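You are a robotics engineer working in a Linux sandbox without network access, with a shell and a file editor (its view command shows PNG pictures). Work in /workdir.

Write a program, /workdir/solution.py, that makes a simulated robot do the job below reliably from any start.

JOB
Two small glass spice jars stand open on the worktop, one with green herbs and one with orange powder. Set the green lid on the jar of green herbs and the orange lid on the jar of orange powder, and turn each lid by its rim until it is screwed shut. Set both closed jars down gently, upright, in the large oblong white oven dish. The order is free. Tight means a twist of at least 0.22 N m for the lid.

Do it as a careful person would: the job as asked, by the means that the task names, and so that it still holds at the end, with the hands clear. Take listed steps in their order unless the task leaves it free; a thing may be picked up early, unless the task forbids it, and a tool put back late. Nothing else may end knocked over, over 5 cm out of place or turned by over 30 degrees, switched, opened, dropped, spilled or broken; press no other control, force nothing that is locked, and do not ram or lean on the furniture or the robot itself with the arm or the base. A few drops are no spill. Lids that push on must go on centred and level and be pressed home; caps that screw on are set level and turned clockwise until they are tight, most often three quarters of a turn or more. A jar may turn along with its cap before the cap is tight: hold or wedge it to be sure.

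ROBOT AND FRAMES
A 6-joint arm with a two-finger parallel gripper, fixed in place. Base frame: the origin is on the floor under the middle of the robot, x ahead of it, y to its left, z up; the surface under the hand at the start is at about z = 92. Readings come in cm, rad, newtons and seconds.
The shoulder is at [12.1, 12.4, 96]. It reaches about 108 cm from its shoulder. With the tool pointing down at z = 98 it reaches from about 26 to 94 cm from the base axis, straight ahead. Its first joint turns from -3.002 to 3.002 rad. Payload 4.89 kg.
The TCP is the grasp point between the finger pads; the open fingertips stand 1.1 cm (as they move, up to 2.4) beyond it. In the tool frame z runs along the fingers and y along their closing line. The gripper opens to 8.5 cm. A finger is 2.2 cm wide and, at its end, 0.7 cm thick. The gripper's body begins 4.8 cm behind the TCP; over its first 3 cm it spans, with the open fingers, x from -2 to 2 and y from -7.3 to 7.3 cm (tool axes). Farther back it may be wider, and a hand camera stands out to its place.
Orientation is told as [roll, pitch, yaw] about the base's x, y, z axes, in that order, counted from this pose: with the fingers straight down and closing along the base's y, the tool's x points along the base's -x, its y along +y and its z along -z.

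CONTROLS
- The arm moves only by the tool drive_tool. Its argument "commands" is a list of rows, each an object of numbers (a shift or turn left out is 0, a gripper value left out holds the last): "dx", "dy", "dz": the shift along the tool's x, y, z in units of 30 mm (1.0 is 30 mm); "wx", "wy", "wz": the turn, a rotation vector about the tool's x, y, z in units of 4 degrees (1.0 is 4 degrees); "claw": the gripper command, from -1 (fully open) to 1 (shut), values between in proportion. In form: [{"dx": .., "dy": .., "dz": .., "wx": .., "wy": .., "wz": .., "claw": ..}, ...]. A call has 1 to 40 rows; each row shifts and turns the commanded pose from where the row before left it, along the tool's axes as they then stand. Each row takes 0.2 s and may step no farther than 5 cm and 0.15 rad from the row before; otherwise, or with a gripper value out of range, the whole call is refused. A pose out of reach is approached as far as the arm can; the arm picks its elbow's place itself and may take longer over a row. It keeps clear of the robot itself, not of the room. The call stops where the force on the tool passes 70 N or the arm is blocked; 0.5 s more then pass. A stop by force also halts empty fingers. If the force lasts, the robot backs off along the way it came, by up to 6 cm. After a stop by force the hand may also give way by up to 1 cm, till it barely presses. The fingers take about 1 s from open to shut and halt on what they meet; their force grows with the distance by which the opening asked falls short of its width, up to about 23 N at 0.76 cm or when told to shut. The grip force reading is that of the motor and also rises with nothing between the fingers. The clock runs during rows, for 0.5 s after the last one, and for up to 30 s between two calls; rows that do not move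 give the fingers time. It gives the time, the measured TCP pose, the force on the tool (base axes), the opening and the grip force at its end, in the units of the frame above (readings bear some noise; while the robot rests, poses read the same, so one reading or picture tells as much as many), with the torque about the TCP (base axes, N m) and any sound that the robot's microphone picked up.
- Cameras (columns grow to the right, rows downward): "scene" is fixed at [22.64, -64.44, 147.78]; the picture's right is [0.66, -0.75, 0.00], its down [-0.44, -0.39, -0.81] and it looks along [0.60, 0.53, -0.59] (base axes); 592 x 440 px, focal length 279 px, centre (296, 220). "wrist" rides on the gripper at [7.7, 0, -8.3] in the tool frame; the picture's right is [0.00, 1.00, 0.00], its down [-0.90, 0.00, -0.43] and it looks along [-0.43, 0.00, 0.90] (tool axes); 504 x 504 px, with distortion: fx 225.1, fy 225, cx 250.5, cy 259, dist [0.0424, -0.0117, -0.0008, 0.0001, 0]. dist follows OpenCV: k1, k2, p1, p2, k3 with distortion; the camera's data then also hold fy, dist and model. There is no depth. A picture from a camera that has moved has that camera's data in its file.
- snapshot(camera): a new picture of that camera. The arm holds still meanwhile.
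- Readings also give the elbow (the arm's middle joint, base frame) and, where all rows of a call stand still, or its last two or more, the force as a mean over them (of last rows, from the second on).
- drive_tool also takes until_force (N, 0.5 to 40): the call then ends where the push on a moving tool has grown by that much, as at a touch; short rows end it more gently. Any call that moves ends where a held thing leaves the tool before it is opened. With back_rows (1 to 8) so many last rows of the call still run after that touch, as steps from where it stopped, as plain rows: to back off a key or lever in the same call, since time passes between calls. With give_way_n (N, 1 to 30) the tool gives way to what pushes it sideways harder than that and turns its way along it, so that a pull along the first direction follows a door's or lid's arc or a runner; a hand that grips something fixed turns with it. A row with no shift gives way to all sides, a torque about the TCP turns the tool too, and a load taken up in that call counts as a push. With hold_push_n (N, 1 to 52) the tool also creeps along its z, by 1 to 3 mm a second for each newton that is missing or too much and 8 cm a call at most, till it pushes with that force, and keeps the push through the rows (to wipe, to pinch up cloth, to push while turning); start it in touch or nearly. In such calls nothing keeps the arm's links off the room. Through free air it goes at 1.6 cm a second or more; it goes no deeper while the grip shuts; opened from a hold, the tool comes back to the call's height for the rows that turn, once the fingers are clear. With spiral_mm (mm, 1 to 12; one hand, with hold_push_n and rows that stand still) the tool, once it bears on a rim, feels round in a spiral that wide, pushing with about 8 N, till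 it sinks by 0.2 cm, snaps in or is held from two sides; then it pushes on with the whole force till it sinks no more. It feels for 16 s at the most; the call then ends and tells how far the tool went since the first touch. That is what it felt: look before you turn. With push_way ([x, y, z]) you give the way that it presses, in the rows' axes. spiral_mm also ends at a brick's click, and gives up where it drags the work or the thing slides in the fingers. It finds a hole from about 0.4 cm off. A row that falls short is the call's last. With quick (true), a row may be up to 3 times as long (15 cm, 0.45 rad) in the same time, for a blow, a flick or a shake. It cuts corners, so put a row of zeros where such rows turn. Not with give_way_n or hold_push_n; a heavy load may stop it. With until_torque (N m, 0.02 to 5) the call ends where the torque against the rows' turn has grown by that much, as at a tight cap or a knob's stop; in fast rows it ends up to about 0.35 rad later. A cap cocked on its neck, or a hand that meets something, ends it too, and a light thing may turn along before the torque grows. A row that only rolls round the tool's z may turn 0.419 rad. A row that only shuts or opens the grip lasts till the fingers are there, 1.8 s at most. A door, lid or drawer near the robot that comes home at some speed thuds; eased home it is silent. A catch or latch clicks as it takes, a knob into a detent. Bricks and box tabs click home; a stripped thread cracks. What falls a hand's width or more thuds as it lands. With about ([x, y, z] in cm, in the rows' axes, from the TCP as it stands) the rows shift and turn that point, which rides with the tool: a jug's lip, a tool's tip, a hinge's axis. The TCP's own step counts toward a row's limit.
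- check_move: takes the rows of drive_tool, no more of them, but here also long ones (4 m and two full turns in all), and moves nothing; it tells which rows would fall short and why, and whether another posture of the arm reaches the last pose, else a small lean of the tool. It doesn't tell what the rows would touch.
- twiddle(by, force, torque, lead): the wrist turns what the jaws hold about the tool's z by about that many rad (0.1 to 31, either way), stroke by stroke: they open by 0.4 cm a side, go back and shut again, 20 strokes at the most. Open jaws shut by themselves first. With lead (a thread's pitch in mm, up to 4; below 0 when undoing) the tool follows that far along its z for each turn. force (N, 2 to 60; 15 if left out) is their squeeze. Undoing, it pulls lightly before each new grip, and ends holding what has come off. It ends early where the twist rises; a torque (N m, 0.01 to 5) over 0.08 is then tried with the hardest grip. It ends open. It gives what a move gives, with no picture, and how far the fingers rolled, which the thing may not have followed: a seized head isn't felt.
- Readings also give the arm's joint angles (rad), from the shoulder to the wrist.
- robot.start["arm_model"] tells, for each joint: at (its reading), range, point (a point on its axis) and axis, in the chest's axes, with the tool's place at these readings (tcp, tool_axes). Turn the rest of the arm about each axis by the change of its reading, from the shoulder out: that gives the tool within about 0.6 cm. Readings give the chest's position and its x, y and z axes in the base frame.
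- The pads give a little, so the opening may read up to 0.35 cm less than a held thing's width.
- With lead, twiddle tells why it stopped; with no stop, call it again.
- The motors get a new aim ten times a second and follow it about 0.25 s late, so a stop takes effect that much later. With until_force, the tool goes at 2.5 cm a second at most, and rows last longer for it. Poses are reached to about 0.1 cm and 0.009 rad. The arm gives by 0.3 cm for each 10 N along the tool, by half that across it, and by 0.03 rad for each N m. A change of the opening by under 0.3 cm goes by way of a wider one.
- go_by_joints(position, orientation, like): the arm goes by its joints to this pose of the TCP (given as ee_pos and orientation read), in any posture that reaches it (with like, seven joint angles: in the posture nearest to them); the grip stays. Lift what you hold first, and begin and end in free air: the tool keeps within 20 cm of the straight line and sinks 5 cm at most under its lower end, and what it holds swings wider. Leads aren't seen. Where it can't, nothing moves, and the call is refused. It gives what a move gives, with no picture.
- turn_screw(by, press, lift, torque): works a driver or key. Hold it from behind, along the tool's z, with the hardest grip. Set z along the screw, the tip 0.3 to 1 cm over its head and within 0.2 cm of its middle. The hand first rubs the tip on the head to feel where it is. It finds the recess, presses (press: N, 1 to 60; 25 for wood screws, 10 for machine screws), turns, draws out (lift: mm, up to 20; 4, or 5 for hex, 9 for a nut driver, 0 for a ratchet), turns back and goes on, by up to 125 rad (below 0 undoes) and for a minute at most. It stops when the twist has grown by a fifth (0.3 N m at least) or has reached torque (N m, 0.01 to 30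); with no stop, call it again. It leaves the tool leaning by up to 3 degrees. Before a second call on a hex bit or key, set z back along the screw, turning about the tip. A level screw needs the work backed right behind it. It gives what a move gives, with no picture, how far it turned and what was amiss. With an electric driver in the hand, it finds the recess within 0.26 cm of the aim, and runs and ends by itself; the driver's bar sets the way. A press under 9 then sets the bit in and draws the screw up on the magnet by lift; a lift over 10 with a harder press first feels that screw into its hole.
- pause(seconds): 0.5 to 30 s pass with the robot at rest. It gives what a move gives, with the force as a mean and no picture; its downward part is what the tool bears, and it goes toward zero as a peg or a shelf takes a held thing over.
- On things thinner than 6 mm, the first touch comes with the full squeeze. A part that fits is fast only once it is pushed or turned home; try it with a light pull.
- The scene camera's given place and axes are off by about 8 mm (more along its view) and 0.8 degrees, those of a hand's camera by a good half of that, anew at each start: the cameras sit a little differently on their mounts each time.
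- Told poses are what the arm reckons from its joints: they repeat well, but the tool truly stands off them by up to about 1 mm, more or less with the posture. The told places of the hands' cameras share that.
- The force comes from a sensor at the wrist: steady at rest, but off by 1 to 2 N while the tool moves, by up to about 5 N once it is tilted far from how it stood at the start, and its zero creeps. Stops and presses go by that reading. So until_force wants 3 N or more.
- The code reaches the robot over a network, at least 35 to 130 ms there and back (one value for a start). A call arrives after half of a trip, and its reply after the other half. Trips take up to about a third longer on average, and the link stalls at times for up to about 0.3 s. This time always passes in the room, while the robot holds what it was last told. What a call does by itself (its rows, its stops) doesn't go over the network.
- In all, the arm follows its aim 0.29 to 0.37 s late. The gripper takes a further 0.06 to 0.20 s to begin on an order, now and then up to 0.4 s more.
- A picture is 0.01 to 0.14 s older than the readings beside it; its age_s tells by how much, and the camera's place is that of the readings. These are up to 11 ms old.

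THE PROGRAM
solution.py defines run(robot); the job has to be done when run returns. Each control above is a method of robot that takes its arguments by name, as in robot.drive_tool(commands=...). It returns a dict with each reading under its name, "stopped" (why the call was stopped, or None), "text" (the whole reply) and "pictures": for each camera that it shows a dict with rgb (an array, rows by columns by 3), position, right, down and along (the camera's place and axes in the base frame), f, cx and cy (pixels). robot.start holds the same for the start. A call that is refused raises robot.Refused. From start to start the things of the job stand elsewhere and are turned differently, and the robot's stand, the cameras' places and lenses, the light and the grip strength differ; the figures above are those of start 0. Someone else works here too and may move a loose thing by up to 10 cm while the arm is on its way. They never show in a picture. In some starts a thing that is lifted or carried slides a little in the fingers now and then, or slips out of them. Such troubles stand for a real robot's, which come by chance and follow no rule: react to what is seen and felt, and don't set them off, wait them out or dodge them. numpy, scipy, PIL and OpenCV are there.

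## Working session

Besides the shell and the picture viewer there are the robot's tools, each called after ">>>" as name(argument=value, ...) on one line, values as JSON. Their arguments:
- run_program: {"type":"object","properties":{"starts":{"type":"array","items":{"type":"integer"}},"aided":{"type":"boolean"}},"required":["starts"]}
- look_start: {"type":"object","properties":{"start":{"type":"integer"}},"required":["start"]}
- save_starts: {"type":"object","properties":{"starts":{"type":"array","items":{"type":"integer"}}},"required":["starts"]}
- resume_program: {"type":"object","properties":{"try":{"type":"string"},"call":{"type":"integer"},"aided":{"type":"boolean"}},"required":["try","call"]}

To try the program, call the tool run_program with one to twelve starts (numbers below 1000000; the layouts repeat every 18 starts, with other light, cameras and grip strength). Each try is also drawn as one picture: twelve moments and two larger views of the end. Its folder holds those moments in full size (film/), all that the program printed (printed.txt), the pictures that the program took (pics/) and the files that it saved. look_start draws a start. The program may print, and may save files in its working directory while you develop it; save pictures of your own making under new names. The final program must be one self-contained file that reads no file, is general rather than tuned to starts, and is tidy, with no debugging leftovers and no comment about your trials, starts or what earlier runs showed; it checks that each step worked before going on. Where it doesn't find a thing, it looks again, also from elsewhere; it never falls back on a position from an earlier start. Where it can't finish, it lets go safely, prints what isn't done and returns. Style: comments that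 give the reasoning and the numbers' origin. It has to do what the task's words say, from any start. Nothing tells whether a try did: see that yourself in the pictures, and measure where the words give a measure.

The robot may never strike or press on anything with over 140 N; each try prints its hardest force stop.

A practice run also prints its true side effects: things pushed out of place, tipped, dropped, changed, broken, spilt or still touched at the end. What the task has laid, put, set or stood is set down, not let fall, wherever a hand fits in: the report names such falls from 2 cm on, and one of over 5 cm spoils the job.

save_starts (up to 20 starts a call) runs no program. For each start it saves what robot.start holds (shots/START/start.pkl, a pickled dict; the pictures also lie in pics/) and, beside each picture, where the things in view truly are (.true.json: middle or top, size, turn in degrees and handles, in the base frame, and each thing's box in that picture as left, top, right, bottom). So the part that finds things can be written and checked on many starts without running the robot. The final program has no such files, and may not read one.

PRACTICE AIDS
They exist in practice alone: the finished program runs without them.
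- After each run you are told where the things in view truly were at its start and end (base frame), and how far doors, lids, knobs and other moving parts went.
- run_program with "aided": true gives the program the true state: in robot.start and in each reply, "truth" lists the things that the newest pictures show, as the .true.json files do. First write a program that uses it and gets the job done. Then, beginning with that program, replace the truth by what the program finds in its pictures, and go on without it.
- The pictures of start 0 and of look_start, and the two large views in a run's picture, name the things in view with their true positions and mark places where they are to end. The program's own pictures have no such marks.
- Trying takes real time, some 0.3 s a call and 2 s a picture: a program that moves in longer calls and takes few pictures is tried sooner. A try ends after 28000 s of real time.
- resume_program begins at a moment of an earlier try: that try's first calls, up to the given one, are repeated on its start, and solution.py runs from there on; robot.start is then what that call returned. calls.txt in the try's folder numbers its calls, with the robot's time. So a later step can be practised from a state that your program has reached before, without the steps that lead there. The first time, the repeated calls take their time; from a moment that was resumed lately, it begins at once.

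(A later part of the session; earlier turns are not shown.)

```bash
cd /workdir && sed -n 860,1300p src.py; cat dev/wrap.py dev/mk.sh
```

```text
            rise = (spot[2] - self.ground(spot) - JAR_RADIUS) / (CLOSED - JAR_RADIUS)
            if rise < 0.85:
                body = vote(views, thing.contents, spot, 9, levels)
                if body is None:
                    return False
                rise = rise if rise > 0.15 else 0.0     # its top may rest on the dish's rim
                axis = unit(at_height(spot - body, 0)) * np.sqrt(1 - rise ** 2) + rise * UP
                spot, _, _ = fit_lid(views, thing.tint, spot, axis, ANY_WAY)
        elif spot[2] - self.ground(spot) < 4:
            raise Stuck(f'the open {thing.name} has fallen over')
        thing.axis, thing.fallen = axis, False
        thing.centre = spot - thing.mark * axis
        resting = self.ground(thing.centre) + thing.half_extent
        if thing.centre[2] < resting + (1.0 if isinstance(thing, Lid) else 3.0):
            thing.centre = at_height(thing.centre, resting)
        return True

    def vantage(self, point, yaw):
        """A pose, with about this yaw, that has the camera straight above point."""
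        poses = [Pose(at_height(point, CLOSE_HEIGHT), y) for y in [yaw, *all_yaws(point)]]
        poses = [pose.shifted(-at_height(pose.axes @ self.camera_offset, 0)) for pose in poses]
        return min((pose for pose in poses if pose.reachable(np.inf)), key=lambda pose:
                   abs(pose.yaw - yaw) + 5 * max(pose.posture()[0] - SPAN, 0)).pulled_in()

    def pinpoint(self, view, thing):
        """Where one view shows the thing's spot, and whether its outline could be fitted."""
        spot = vote([view], thing.tint, thing.spot, 13, [thing.spot[2]])
        if spot is None:
            return None, False
        if isinstance(thing, Jar) and not thing.lidded:
            bore = fit_bore(view, thing.tint, spot)
            return (spot, False) if bore is None else (bore, True)
        fitted, _, misfit = fit_lid([view], thing.tint, spot, thing.axis, LEVEL_WAYS)
        return (fitted, True) if misfit < 1.5 else (spot, False)

    def find(self, thing, yaw):
        """Measure a thing's place from straight above, where its height doesn't matter."""
        for _ in range(5):
            aim = thing.spot
            self.travel(self.vantage(aim, yaw))
            spot, fitted = self.pinpoint(self.look(), thing)
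            if spot is None:
                self.search(thing)
                continue
            thing.centre = thing.centre + spot - thing.spot
            if level_distance(spot, aim) < (1.0 if fitted else 0.35):
                return
        raise Setback(f'the {thing.name} could not be made out')

    # ---- Picking and putting ---------------------------------------------------------------

    def grasp_pose(self, thing, yaw, lean):
        """The pads' lowest corner stays 0.2 cm above what the thing rests on. A jar is held over
        its middle, low enough for a slide to be harmless."""
        drop = (TIP - PINCH) * np.cos(lean) + PAD_HALF * abs(np.sin(lean)) + 0.2
        # A lid on its edge is held where the pads will clear the worktop once it lies flat.
        along = 0.6 if isinstance(thing, Jar) else drop - LID_HEIGHT / 2
        pinch = thing.centre + along * thing.axis
        pinch[2] = max(pinch[2], thing.centre[2] - thing.half_extent + drop)
        pose = Pose(pinch, yaw, lean)
        return pose.shifted(-PINCH * pose.axes[:, 2])

    @staticmethod
    def above(pose, thing):
        """pose, raised till the fingertips are 1.2 cm over the thing."""
        lowest = TIP * np.cos(pose.lean) + PAD_HALF * abs(np.sin(pose.lean))
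        return pose.at(thing.centre[2] + thing.half_extent + lowest + 1.2)

    def plan_grasp(self, thing):
        """The roomiest grasp in reach. An upright thing is taken from straight above where that
        can be done. Any other is taken with a lean that leaves room to lean as far the other
        way, which turns it by a quarter."""
        yaws = all_yaws(thing.centre)
        if np.sin(thing.tilt) > 0.2:     # the closing line has to cross its axis
            along = np.arctan2(thing.axis[1], thing.axis[0]) + np.pi * np.arange(-2, 3)
            yaws = along[(along > yaws.min() - 0.5) & (along < yaws.max() + 0.5)]
        obstacles, options = self.obstacles([thing]), []
        for yaw in yaws:
            pitch = np.arctan2(thing.axis @ heading(yaw), thing.axis[2])
            wanted = np.array([pitch / 2] if abs(pitch) < 2 else [-np.pi / 4, np.pi / 4])
            for lean in [*wanted, *np.radians([0, -15, 15, -30, 30])]:
                pose = self.grasp_pose(thing, yaw, lean)
                if pose.reachable() and self.above(pose, thing).reachable():
                    gap = self.gap(pose, obstacles, 2 * thing.radius + SPARE)
                    miss = np.min(np.abs(wanted - lean))
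                    options.append((-min(gap, 2.5) + 3 * max(0.3 - gap, 0) + 2 * (miss > 0.01)
                                    + miss + 0.08 * abs(yaw - self.arm.pose.yaw), pose))
        if not options:
            raise Stuck(f'the {thing.name} is out of reach')
        return min(options, key=lambda option: option[0])[1]

    def pick(self, thing):
        self.arm.open(2 * thing.radius + SPARE)
        for _ in range(3):
            self.find(thing, self.plan_grasp(thing).yaw)
            pose, found = self.plan_grasp(thing), thing.spot
            self.travel(self.above(pose, thing))
            # A last look: it may have been moved meanwhile. Seen askew, the contents of an open
            # jar seem up to 2 cm off.
            spot, fitted = self.pinpoint(self.look(), thing)
            if spot is not None and level_distance(spot, found) < (0.7 if fitted else 2.2):
                break
        else:
            raise Setback(f'the {thing.name} does not stay where it was seen')
        self.arm.approach(pose)
        self.arm.grip(thing.radius)
        held = self.arm.pose
        pitch = np.arctan2(thing.axis @ heading(pose.yaw), thing.axis[2])
        offset = held.axes.T @ (thing.centre - held.position) * [1, 0, 1]   # the pads centre it
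        self.arm.grasp = Grasp(thing, offset, wrap(pitch - pose.lean))
        self.arm.move(pose.shifted(MARGIN * UP), 1.0)

    def plan_put(self, spots):
        """A pose that rests the held thing on one of the spots, the earlier the better, and as
        near to upright as the tool's lean allows."""
        grasp, obstacles, options = self.arm.grasp, self.obstacles(), []
        pitch = next(p for p in (0, np.pi / 2, -np.pi / 2, np.pi)
                     if abs(wrap(p - grasp.tilt)) <= MAX_LEAN)
        thing = grasp.thing
        level = thing.radius if abs(np.sin(pitch)) > 0.5 else thing.height / 2
        for rank, spot in enumerate(spots):
            for yaw in all_yaws(spot):
                pose = grasp.pose(at_height(spot, self.ground(spot) + level), yaw, pitch)
                if pose.reachable() and pose.at(CLOSE_HEIGHT).reachable():
                    gap = self.gap(pose, obstacles, 2 * thing.radius + SPARE)
                    options.append((-min(gap, 2.5) + 3 * max(0.3 - gap, 0) + 0.1 * rank
                                    + 0.2 * abs(yaw - self.arm.pose.yaw), pose))
        if not options:
            raise Setback(f'there is no place in reach for the {thing.name}')
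        return min(options, key=lambda option: option[0])[1]

    def put(self, spots):
        """Set the held thing down by touch on one of the spots, and take the hand off it."""
        thing, pose = self.arm.grasp.thing, self.plan_put(spots)
        self.travel(pose.shifted(MARGIN * UP))
        # A second touch at the same height shows that the first was no jolt of the sensor.
        touches = [np.inf]
        while len(touches) < 5 and (len(touches) < 3 or touches[-2] - touches[-1] > 0.15):
            if not self.arm.feel(pose.shifted(-1.0 * UP)):
                raise Setback(f'the {thing.name} found nothing to stand on')
            touches.append(self.arm.pose.position[2])
        self.arm.open(2 * thing.radius + SPARE)
        thing.settle()
        thing.centre = at_height(thing.centre, self.ground(thing.centre) + thing.half_extent)
        self.arm.move(self.above(replace(pose, position=self.arm.pose.position), thing), 1.5)

    def fetch(self, thing):
        """Bring a thing to a free place well within reach."""
        self.pick(thing)
        self.put(self.free_spots(thing.centre, 72 if thing.tilt < 0.3 else 64))

    def feel_for_top(self, lid):
        """Tell which side of a flat lid is up: shut fingers sink into one that lies open."""
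        self.find(lid, self.arm.pose.yaw)
        pose = self.plan_grasp(lid)
        pose = pose.shifted(at_height(lid.centre - pose.position - TIP * pose.axes[:, 2], 0))
        self.arm.open(0.0)
        self.travel(self.above(pose, lid))
        covered = self.arm.feel(self.above(pose, lid).shifted(-(1.2 + LID_HEIGHT / 2) * UP))
        self.arm.move(self.above(pose, lid))
        lid.axis, lid.top_known = UP if covered else -UP, True

    def set_upright(self, thing):
        """Turn a thing that has fallen back on its foot, a quarter turn at a time."""
        for _ in range(6):
            if thing.fallen or thing.centre is None:
                self.search(thing)
            if isinstance(thing, Lid) and not thing.top_known and np.sin(thing.tilt) < 0.3:
                self.feel_for_top(thing)
            if thing.tilt < 0.3:
                return
            self.fetch(thing)
        raise Setback(f'the {thing.name} could not be set upright')

    # ---- Closing a jar ---------------------------------------------------------------------

    def lid_pose(self, point, yaw, turned=np.inf):
        """The upright hand round the lid of a jar at point, with the fingertips 0.3 cm short of
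        the lid's lower edge and so well clear of the jar's shoulder."""
        level = max(SEATED - PITCH * turned / (2 * np.pi), CLOSED)
        return Pose(at_height(point, self.ground(point) + level - LID_HEIGHT / 2 + 0.3 + TIP), yaw)

    def workable(self, point, jar):
        """Whether the hand can press and turn all round over a jar that stands at point."""
        obstacles = self.obstacles([jar, jar.lid])
        poses = [self.lid_pose(point, yaw) for yaw in all_yaws(point)[::2]]
        return poses[0].reachable(WORK_SPAN) and all(
            self.gap(pose, obstacles, REGRIP_OPENING) > 0.5 for pose in poses)

    def seat(self, jar):
        """Set the held lid on the jar. On the glass rim it stops 1.1 cm higher than on the
        thread; it is then lifted and tried a little to the side, since pushing it across
        would tip the jar."""
        for tries in (HOPS[:7], HOPS, HOPS):
            yaw = yaw_for_roll(jar.centre, WOUND_BACK)
            self.find(jar, yaw)
            if not self.workable(jar.centre, jar):
                raise Setback(f'the {jar.name} has been moved to where it cannot be closed')
            seated = at_height(jar.centre, self.ground(jar.centre) + SEATED)
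            self.travel(self.arm.grasp.pose(seated + 3.0 * UP, yaw))
            for hop in tries:
                over = self.arm.grasp.pose(seated + hop + 1.7 * UP, yaw)
                self.arm.move(over, 0.5)
                touched = self.arm.feel(over.shifted(-2.4 * UP))
                high = jar.lid.centre[2] - seated[2]
                if touched and high < 0.5:
                    return
                self.arm.move(over.shifted(0.3 * UP), 0.5)
                if not touched or high > 1.6:
                    break
            self.rise(CLOSE_HEIGHT)
        raise Setback(f'the {jar.lid.name} does not go on')

    def release_lid(self, jar):
        """Let the seated lid settle, and see that it does so level: pressing on a cocked lid
        would shoot it off the jar. A cocked lid is taken off again."""
        grasp, lid = self.arm.grasp, jar.lid
        self.arm.open(REGRIP_OPENING)
        seated = at_height(lid.centre, self.ground(jar.centre) + SEATED)
        spot, _, misfit = fit_lid([self.snapshot()], lid.tint, seated, UP, LEVEL_WAYS)
        if misfit > 1.5 or level_distance(spot, seated) > 0.4:
            self.arm.grasp = grasp
            self.arm.drive([{'claw': 1.0}])
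            raise Setback(f'the {lid.name} sits askew')
        jar.centre = at_height(lid.centre, jar.centre[2])
        jar.add_lid()

    def grip_lid(self, jar, yaw):
        """Take the lid on its jar by the rim, be the hand round it already or elsewhere."""
        pose = self.lid_pose(jar.centre, yaw, jar.turned)
        if np.linalg.norm(self.arm.pose.position - pose.position) < 1.5:
            self.loosen()
            self.arm.move(pose)
        else:
            self.arm.open(2 * LID_RADIUS + SPARE)
            self.find(jar, yaw)
            pose = self.lid_pose(jar.centre, yaw, jar.turned)
            self.travel(self.above(pose, jar))
            self.arm.approach(pose)
        self.arm.grip(LID_RADIUS)

    def loosen(self):
        """Open the fingers round a lid. Any push is eased first, lest the jar be flicked away."""
        if self.arm.opening < REGRIP_OPENING - 0.5:
            self.arm.drive([{}] * 4, hold_push_n=2)
            self.arm.open(REGRIP_OPENING)

    def press_and_turn(self, push, torque, degrees, rows, creep=np.zeros(3)):
        """Push on the gripped lid and turn it clockwise, by degrees a row, till the torque has
        grown by this much; True if it has. creep shifts the hand with each row."""
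        self.arm.drive([{}] * 4, hold_push_n=push)
        axes, turn = self.arm.pose.axes, Rotation.from_rotvec([0, 0, np.radians(degrees)])
        commands = []
        for _ in range(rows):
            dx, dy, _ = axes.T @ creep / 3
            commands.append({'dx': float(dx), 'dy': float(dy), 'wz': degrees / 4})
            axes = axes @ turn.as_matrix()
        return self.arm.drive(commands, hold_push_n=push, until_torque=torque)

    def run_down(self, jar):
        """Turn the seated lid till it bites. A push of 20 N holds the jar against 0.13 N m."""
        for _ in range(4):
            self.grip_lid(jar, yaw_for_roll(jar.centre, WOUND_BACK))
            roll = self.arm.roll
            bites = self.press_and_turn(20, 0.1, 14, int(np.degrees(ROLL_LIMIT - roll) / 14))
            jar.turned += self.arm.roll - roll
            if bites and jar.turned > np.pi:    # a stop within half a turn is only a jolt
                jar.closed = True
                return
        raise Stuck(f'the {jar.lid.name} does not screw down')

    def twist(self, torque, creep=np.zeros(3)):
        """One slow stroke on the gripped lid; True if it took this torque.

        The jar holds about 0.0068 N m for each N of push. The pads slide down the lid at 1.3
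        times the grip force, less when they also twist, and would then rest on the glass."""
        height = self.arm.pose.position[2]
        push = min(1.2 * self.arm.reading['finger_force'], 48)
        took = self.press_and_turn(push, torque, 3, 10, creep)
        return took and height - self.arm.pose.position[2] < 0.7

    def brace_spots(self, jar):
        """Places beside the dish's long sides, each with the direction toward the dish. Near the
        middle of a side the dish resists most and doesn't turn."""
        options = []
        for u, side in itertools.product((0, -2, 2, -4, 4, -7, 7), (-1, 1)):
            spot = self.dish.world([u, side * (DISH_HALF[1] + JAR_RADIUS + 1.5)], TABLE)
            if level_distance(self.room, spot).min() < 1.5 and self.workable(spot, jar):
                inward = -side * heading(self.dish.angle + np.pi / 2)
                room = self.obstacles([jar, self.dish]).query(spot + UP)[0]
                options.append((abs(u) + 0.1 * level_distance(spot, jar.centre)
                                + 5 * max(6 - room, 0), spot, inward))
        return [option[1:] for option in sorted(options, key=lambda option: option[0])]

    def brace(self, jar):
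        """Tighten with the jar pressed against the outside of the dish's rim. The dish slides at
        about 7 N, and the friction of that much adds some 0.05 N m to what holds the jar."""
        options = self.brace_spots(jar)
        if not options:
            return
        spot, inward = options[0]
        self.pick(jar)
        self.put([spot])
        # The closing line points at the dish, so that the pads keep the jar from tipping.
        yaws = np.arctan2(inward[1], inward[0]) + np.pi / 2 + np.pi * np.arange(-3, 3) + 0.25
        yaw = min(yaws, key=lambda y: abs(y - yaw_for_roll(spot, -0.5)))
        self.grip_lid(jar, yaw)
        pose = self.arm.pose
        self.arm.move(pose.shifted(0.3 * UP), 0.3)
        touched = self.arm.feel(pose.shifted(0.3 * UP + 3 * inward))
        self.arm.feel(self.arm.pose.shifted(-1.0 * UP))
        jar.centre = start = at_height(self.arm.pose.position, jar.centre[2])
        if not touched:
            raise Setback('the dish is not where it was seen')
        for torque in (TIGHT_AIM, TIGHT):
            jar.tight = self.twist(torque, 0.05 * inward)
            jar.centre = at_height(self.arm.pose.position, jar.centre[2])
            if jar.tight:
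                break
            self.grip_lid(jar, yaw)
        self.dish.centre = self.dish.centre + inward * max((jar.centre - start) @ inward - 0.2, 0)

    def cap(self, jar):
        """Bring the jar to where it can be closed, and set its lid on it."""
        self.set_upright(jar)
        self.set_upright(jar.lid)
        if not self.workable(jar.centre, jar):
            self.fetch(jar)
        self.pick(jar.lid)
        if abs(self.arm.grasp.tilt) > 0.1:      # it was only within reach of a leaning hand
            self.put(self.free_spots(jar.lid.centre))
            self.pick(jar.lid)
        self.seat(jar)
        self.release_lid(jar)

    # ---- Into the dish ---------------------------------------------------------------------

    def stowed(self, jar):
        return (jar.closed and not jar.fallen and jar.tilt < 0.3
                and self.dish.covers(jar.centre, -JAR_RADIUS))

    def dish_spots(self):
        """Places on the dish's floor, well off its walls; 10 cm apart leaves room for the hand."""
        places = [(5, 0), (-5, 0), (8, 0), (-8, 0), (0, 0)] + list(
            itertools.product((-8, -4, 0, 4, 8), (-3.5, 3.5)))
        return self.dish.world(places, DISH_FLOOR)

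    def stow(self, jar):
        self.pick(jar)
        for _ in range(3):
            pose, dish = self.plan_put(self.dish_spots()), self.dish
            self.travel(pose.shifted((DISH_RIM - DISH_FLOOR + MARGIN + 0.5) * UP).pulled_in())
            if rim_contrast([self.look()], self.dish)[0] < 0.45:
                self.dish = find_dish(self.look_round(self.dish.centre)) or self.dish
            if self.dish is dish:
                break
        self.put(self.dish_spots())

    # ---- All together ----------------------------------------------------------------------

    def free_hand(self):
        """Set down what is still held, open and get clear."""
        if self.arm.grasp:
            thing = self.arm.grasp.thing
            self.rise(self.arm.pose.position[2] + MARGIN)
            self.put(self.free_spots(thing.centre))
        elif self.arm.reading['ft_force'][2] > TOUCH:
            self.loosen()
        self.arm.open(max(self.arm.opening, 2 * JAR_RADIUS + SPARE))
        self.rise(CLOSE_HEIGHT)

    def advance(self, jar):
        """Do what is left to do for this jar."""
        if not jar.lidded:
            self.cap(jar)
        if not jar.closed:
            self.run_down(jar)
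            jar.tightened = jar.tight = self.twist(TIGHT_AIM)
            self.free_hand()
        self.set_upright(jar)
        if not jar.tightened:
            self.brace(jar)
            jar.tightened = True
            self.free_hand()
        if not self.stowed(jar):
            self.stow(jar)

    def attend(self, jar):
        """Work on a jar till it is in the dish; False if that can't be done."""
        for _ in range(8):
            try:
                self.free_hand()
                self.advance(jar)
                return True
            except Setback as setback:
                print(f'Trying again: {setback}.')
            except Stuck as reason:
                print(f'Giving up on the {jar.name}: {reason}.')
                break
        return False

    def inspect(self, jars):
        """See afresh where the dish is and how the jars stand."""
        self.arm.open(FULL_OPENING)
        views = self.look_round(self.dish.centre)
        self.dish = find_dish(views) or self.dish
        for jar in jars:
            jar.fallen = not self.locate(views, jar)

    def do(self):
        self.survey()
        # The nearer jar goes first, which clears the way to the other.
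        jars = sorted(self.jars, key=lambda jar: np.inf if jar.centre is None
                      else level_distance(jar.centre, SHOULDER))
        for _ in range(3):
            jars = [jar for jar in jars if self.stowed(jar) or self.attend(jar)]
            self.free_hand()
            self.inspect(jars)
            if all(self.stowed(jar) for jar in jars):
                break

    def retire(self):
        """Leave the hand empty, open and well above everything."""
        for _ in range(3):
            try:
                self.free_hand()
                self.rise(SEARCH_HEIGHT)
                return
            except (Setback, Stuck) as trouble:
                print(f'While clearing the hand: {trouble}.')

    def report(self):
        for jar in self.jars:
            missing = [step for step, done in (
                ('its lid is not screwed on', jar.closed),
                (f'its lid was not felt to take {TIGHT} N m', jar.tight),
                ('it does not stand in the dish', self.dish and self.stowed(jar))) if not done]
            print(f"The {jar.name} is {'NOT DONE: ' + '; '.join(missing) if missing else 'done'}.")


def run(robot):


# ======== development wrapper (not part of the program) ========
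import builtins as _b, pickle as _pk, functools as _ft, traceback as _tb
np.set_printoptions(precision=2, suppress=True, linewidth=200)
_S = dict(depth=0, n=0, truth=[], calls=0)
def _log(*a):
    with open('log.txt', 'a') as f: _b.print(' ' * _S['depth'], *a, file=f)
def print(*a):
    _log('PRINT', *a); _b.print(*a)
def _fmt(x):
    if isinstance(x, np.ndarray) and x.ndim == 2: return f'a{len(x)}'
    if isinstance(x, Thing): return f"<{x.name} {x.centre} ax{x.axis}>"
    if isinstance(x, Pose): return f"P({x.position} y{x.yaw:.2f} l{x.lean:.2f})"
    if isinstance(x, Dish): return f"Dish({x.centre[:2]} {np.degrees(x.angle):.1f})"
    if isinstance(x, View): return f"V{getattr(x,'no','')}"
    if isinstance(x, (list, tuple)): return '[' + ','.join(_fmt(y) for y in x[:3]) + ']'
    if isinstance(x, np.ndarray) and x.size > 6: return f'arr{x.shape}'
    if isinstance(x, float): return f'{x:.2f}'
    return str(x)
def _trace(f, method, pre=True):
    @_ft.wraps(f)
    def g(*a, **k):
        args = ' '.join(_fmt(x) for x in a[method:])
        if pre: _log('>', f.__name__, args)
        _S['depth'] += 1
        try: r = f(*a, **k)
        finally: _S['depth'] -= 1
        if not pre: _log('=', f.__name__, args, '->', _fmt(r))
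        elif r is not None: _log('<', f.__name__, _fmt(r))
        return r
    return g
for _n in 'survey search find pick put fetch feel_for_top set_upright seat release_lid grip_lid run_down twist brace cap stow inspect locate'.split():
    setattr(Job, _n, _trace(getattr(Job, _n), 1))
for _n in 'plan_grasp plan_put pinpoint'.split():
    setattr(Job, _n, _trace(getattr(Job, _n), 1, False))
fit_lid = _trace(fit_lid, 0, False); find_dish = _trace(find_dish, 0, False)
_snap = Job.snapshot
def _snapshot(self):
    v = _snap(self); v.no = _S['n']
    _pk.dump(dict(mount=self.mount, room=self.room, dish=self.dish and (self.dish.centre, self.dish.angle)), open('state.pkl', 'wb'))
    if self.dish and rim_contrast([v], self.dish)[1] > 20: _log('  rim', np.round(rim_contrast([v], self.dish), 2))
    return v
Job.snapshot = _snapshot
class _Robot:
    def __init__(s, r): s.r = r; s.start = r.start; s.Refused = r.Refused; s.last = r.start
    def snapshot(s, **k):
        r = s.r.snapshot(**k); _S['n'] += 1; _S['calls'] += 1
        _pk.dump(dict(r, pose=(s.last['ee_pos'], s.last['orientation'])), open(f"snap_{_S['n']}.pkl", 'wb')); _log(f"#{_S['calls']} snap", _S['n']); return r
    def drive_tool(s, commands, **k):
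        commands, k = _hook(s, commands, k)
        l = s.last = s.r.drive_tool(commands=commands, **k); _S['calls'] += 1
        if 'hook_after' in globals(): l = s.last = hook_after(s, l)
        ex = [x[:90] for x in l['text'].split('\n') if x.startswith(('heard', 'out of'))]
        tr = [(t['name'][0], *t['centre'], t.get('yaw'), t.get('tilt')) for t in l.get('truth', []) if t['name'] in ('lid', 'spice jar') and np.hypot(*(np.array(t['centre'][:2]) - l['ee_pos'][:2])) < 3]
        _log(f"#{_S['calls']}", len(commands), *(f'{a[:7]}={b:.2f}' for a, b in k.items()), 't', l['time'], *l['ee_pos'], 'o', *l['orientation'], 'F', *l['ft_force'], 'M', *l['moment'], 'op', l['opening'], l['finger_force'], 'j6', l['joint angles'][-1], (l['stopped'] or '').replace('stopped in row ', 'STOP').replace('the ', '')[:22], *ex, *(' '.join(map(str, t)) for t in tr))
        return l
def _hook(s, commands, k): return commands, k
_run = run
def run(robot):
    try: _run(_Robot(robot))
    except Exception:
        _log(_tb.format_exc()); raise
#!/bin/sh
cd /workdir; cat src.py dev/wrap.py "$@" > solution.py; python3 -c "import solution"
```

```bash
cd /workdir && tail -12 src.py; cat dev/x2.py dev/x3.py dev/x4.py; ls runs | tail -30; cat dev/ov.py; cat dev/t3.py
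```

```text
                ('it does not stand in the dish', self.dish and self.stowed(jar))) if not done]
            print(f"The {jar.name} is {'NOT DONE: ' + '; '.join(missing) if missing else 'done'}.")


def run(robot):
    job = Job(robot)
    try:
        job.do()
    except (Setback, Stuck) as trouble:
        print(f'Stopping: {trouble}.')
    job.retire()
    job.report()

def _rel(a):
    t = {x['name'][0]: x for x in a.reading['truth'] if x['name'] in ('lid', 'spice jar') and np.hypot(*(np.array(x['centre'][:2]) - a.pose.position[:2])) < 4}
    return (int((381 - (t['l']['yaw'] - t['s']['yaw'])) % 360), t['s']['tilt']) if len(t) == 2 else None
_D = Dish(np.array([64.3, -43.6, 0]), np.radians(147))
def _stroke(a, P, deg, rows, creep, tag=''):
    axes, turn = a.pose.axes, Rotation.from_rotvec([0, 0, np.radians(deg)]); c = []
    for _ in range(rows):
        dx, dy, _z = axes.T @ creep / 3; c.append({'dx': float(dx), 'dy': float(dy), 'wz': deg / 4}); axes = axes @ turn.as_matrix()
    a.drive(c, hold_push_n=P); r = a.reading
    _b.print(tag, _rel(a), 'F', np.array(r['ft_force']), 'Mz', r['moment'][2], 'z', r['ee_pos'][2], 'op', r['opening'])
def _base(robot):
    a = Arm(robot); p = np.array([75.12, -2.38, 103.2]); a.move(Pose(p + 4 * UP, a.pose.yaw)); a.move(Pose(p, a.pose.yaw), 1); a.grip(1.95)
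    a.move(a.pose.at(111)); d = unit(_D.world([1, 1], 0) - _D.centre); y = np.arctan2(d[1], d[0]) + np.pi / 2 + np.pi * np.arange(-3, 3) + 0.3
    spot = _D.world([10, 6], 111); y = min(y, key=lambda y: abs(y - yaw_for_roll(spot, -0.5)))
    a.move(Pose(spot, y)); a.move(Pose(at_height(spot, 104.1), y), 1); a.feel(a.pose.shifted(3 * d)); _b.print(_D.local(a.pose.position), _rel(a))
    a.feel(a.pose.shifted(-1 * UP)); _b.print(_rel(a)); return a, d
def _run(robot):
    a, d = _base(robot)
    a.drive([{}] * 4, hold_push_n=26)
    for k in range(6): _stroke(a, 26, 4, 3, 0.05 * d)

def _base(robot, off=0.4, z=103.5):
    a = Arm(robot); p = np.array([75.12, -2.38, z]); a.move(Pose(p + 4 * UP, a.pose.yaw)); a.move(Pose(p, a.pose.yaw), 1); a.grip(1.95)
    a.move(a.pose.shifted(UP)); d = unit(_D.world([0, 1], 0) - _D.centre); y = np.arctan2(d[1], d[0]) + np.pi / 2 + np.pi * np.arange(-3, 3) + off
    spot = _D.world([0, -14.5], z + 1); y = min(y, key=lambda y: abs(y - yaw_for_roll(spot, -0.5)))
    a.move(Pose(spot, y)); a.move(Pose(at_height(spot, z + .3), y), 1); a.feel(a.pose.shifted(3 * d))
    a.feel(a.pose.shifted(-1 * UP)); _b.print(_rel(a)); return a, d
def _run(robot):
    a, d = _base(robot)
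    a.drive([{}] * 4, hold_push_n=27)
    for k in range(4): _stroke(a, 27, 4, 4, 0.1 * d)

def _run(robot):
    a, d = _base(robot, 2.0, 103.2)
    a.drive([{}] * 4, hold_push_n=26)
    for k in range(5): _stroke(a, 26, 8, 6, 0.02 * d)
007_start0
008_start0
009_start0
010_start0
011_start18
011_start19
011_start20
011_start21
011_start22
011_start23
011_start24
011_start25
011_start26
012_start27
012_start28
012_start29
012_start30
012_start31
012_start32
012_start33
012_start34
012_start35
013_start36
014_start36
015_start36
016_start36
017_start36
018_start36
019_start36
020_start36
import sys,pickle,numpy as np,cv2
sys.path.insert(0,'/workdir')
import src as S
def load(run,n):
    st=pickle.load(open(f'{run}/state.pkl','rb')); r=pickle.load(open(f'{run}/snap_{n}.pkl','rb'))
    v=S.View(r['pictures']['wrist'],st['mount'])
    if len(st['room']):
        d=S.Dish(*st['dish']); v.balance(st['room'][~d.covers(st['room'],4)])
    return v,r,st
def overlay(v,r,things,box=None,sc=4):
    im=cv2.resize(np.ascontiguousarray(r['pictures']['wrist']['rgb'][...,::-1]),None,fx=sc,fy=sc,interpolation=cv2.INTER_CUBIC)
    for pts,col in things:
        for p in v.project(pts): cv2.circle(im,(int((p[0]+.5)*sc),int((p[1]+.5)*sc)),1,col,-1)
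    if box: im=im[box[1]*sc:box[3]*sc,box[0]*sc:box[2]*sc]
    return im
import sys; sys.path.insert(0,'dev')
from t2 import *
from scipy.optimize import least_squares
dirs=heading(np.linspace(0,2*np.pi,24,endpoint=False))[:,:2].T
def outline(v,tint,c):
    labels,_=ndimage.label(ndimage.binary_opening(v.mask(tint),np.ones((2,2))))
    p=np.int32(v.project(c[None])[0]); l=labels[p[1],p[0]]
    if l==0: return None
    px=np.argwhere(labels==l)[:,::-1]; return (px@dirs).max(0)+0.3
def shape(c,rb,rt,hb,ht):
    t=heading(np.linspace(0,2*np.pi,96))
    return np.r_[c+rb*t-hb*UP,c+rt*t+ht*UP]
for s in (0,4,5,7,9,14):
    m=pickle.load(open(f'dev/mount{s}.pkl','rb')); m=np.array(m if not isinstance(m,dict) else m['mount']).ravel()
    print(s,m*[1,1,1,100,100,100])
    for n in ('lid108','lid98','grip','hover','seated','closed'):
        v=ld(f'runs/006_start{s}/snap_{n}.pkl',m)
        L=[t for t in v.truth if t['name']=='lid']
        if not L: continue
        c=min((np.array(t['centre']) for t in L),key=lambda c:level_distance(c,np.array(v.tool[0]) if v.tool else v.told_place))
        o=outline(v,'orange lid',c)
        if o is None: print(n,'none'); continue
        f=least_squares(lambda p:np.r_[(v.project(shape(c+[p[0],p[1],0],p[2],p[3],.9,.9))@dirs).max(0)-o,0.3*(p[2]-p[3])],[0,0,1.95,1.95],loss='cauchy',f_scale=0.7)
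        ax=v.told_axes; 
        print('  ',n,round(v.told_place[2]-c[2],1),'right,down err',np.array([ax[:2,0]@f.x[:2],unit(ax[:2,1])@f.x[:2]]),'rb,rt',f.x[2:],round(np.median(abs(f.fun)),2))
```

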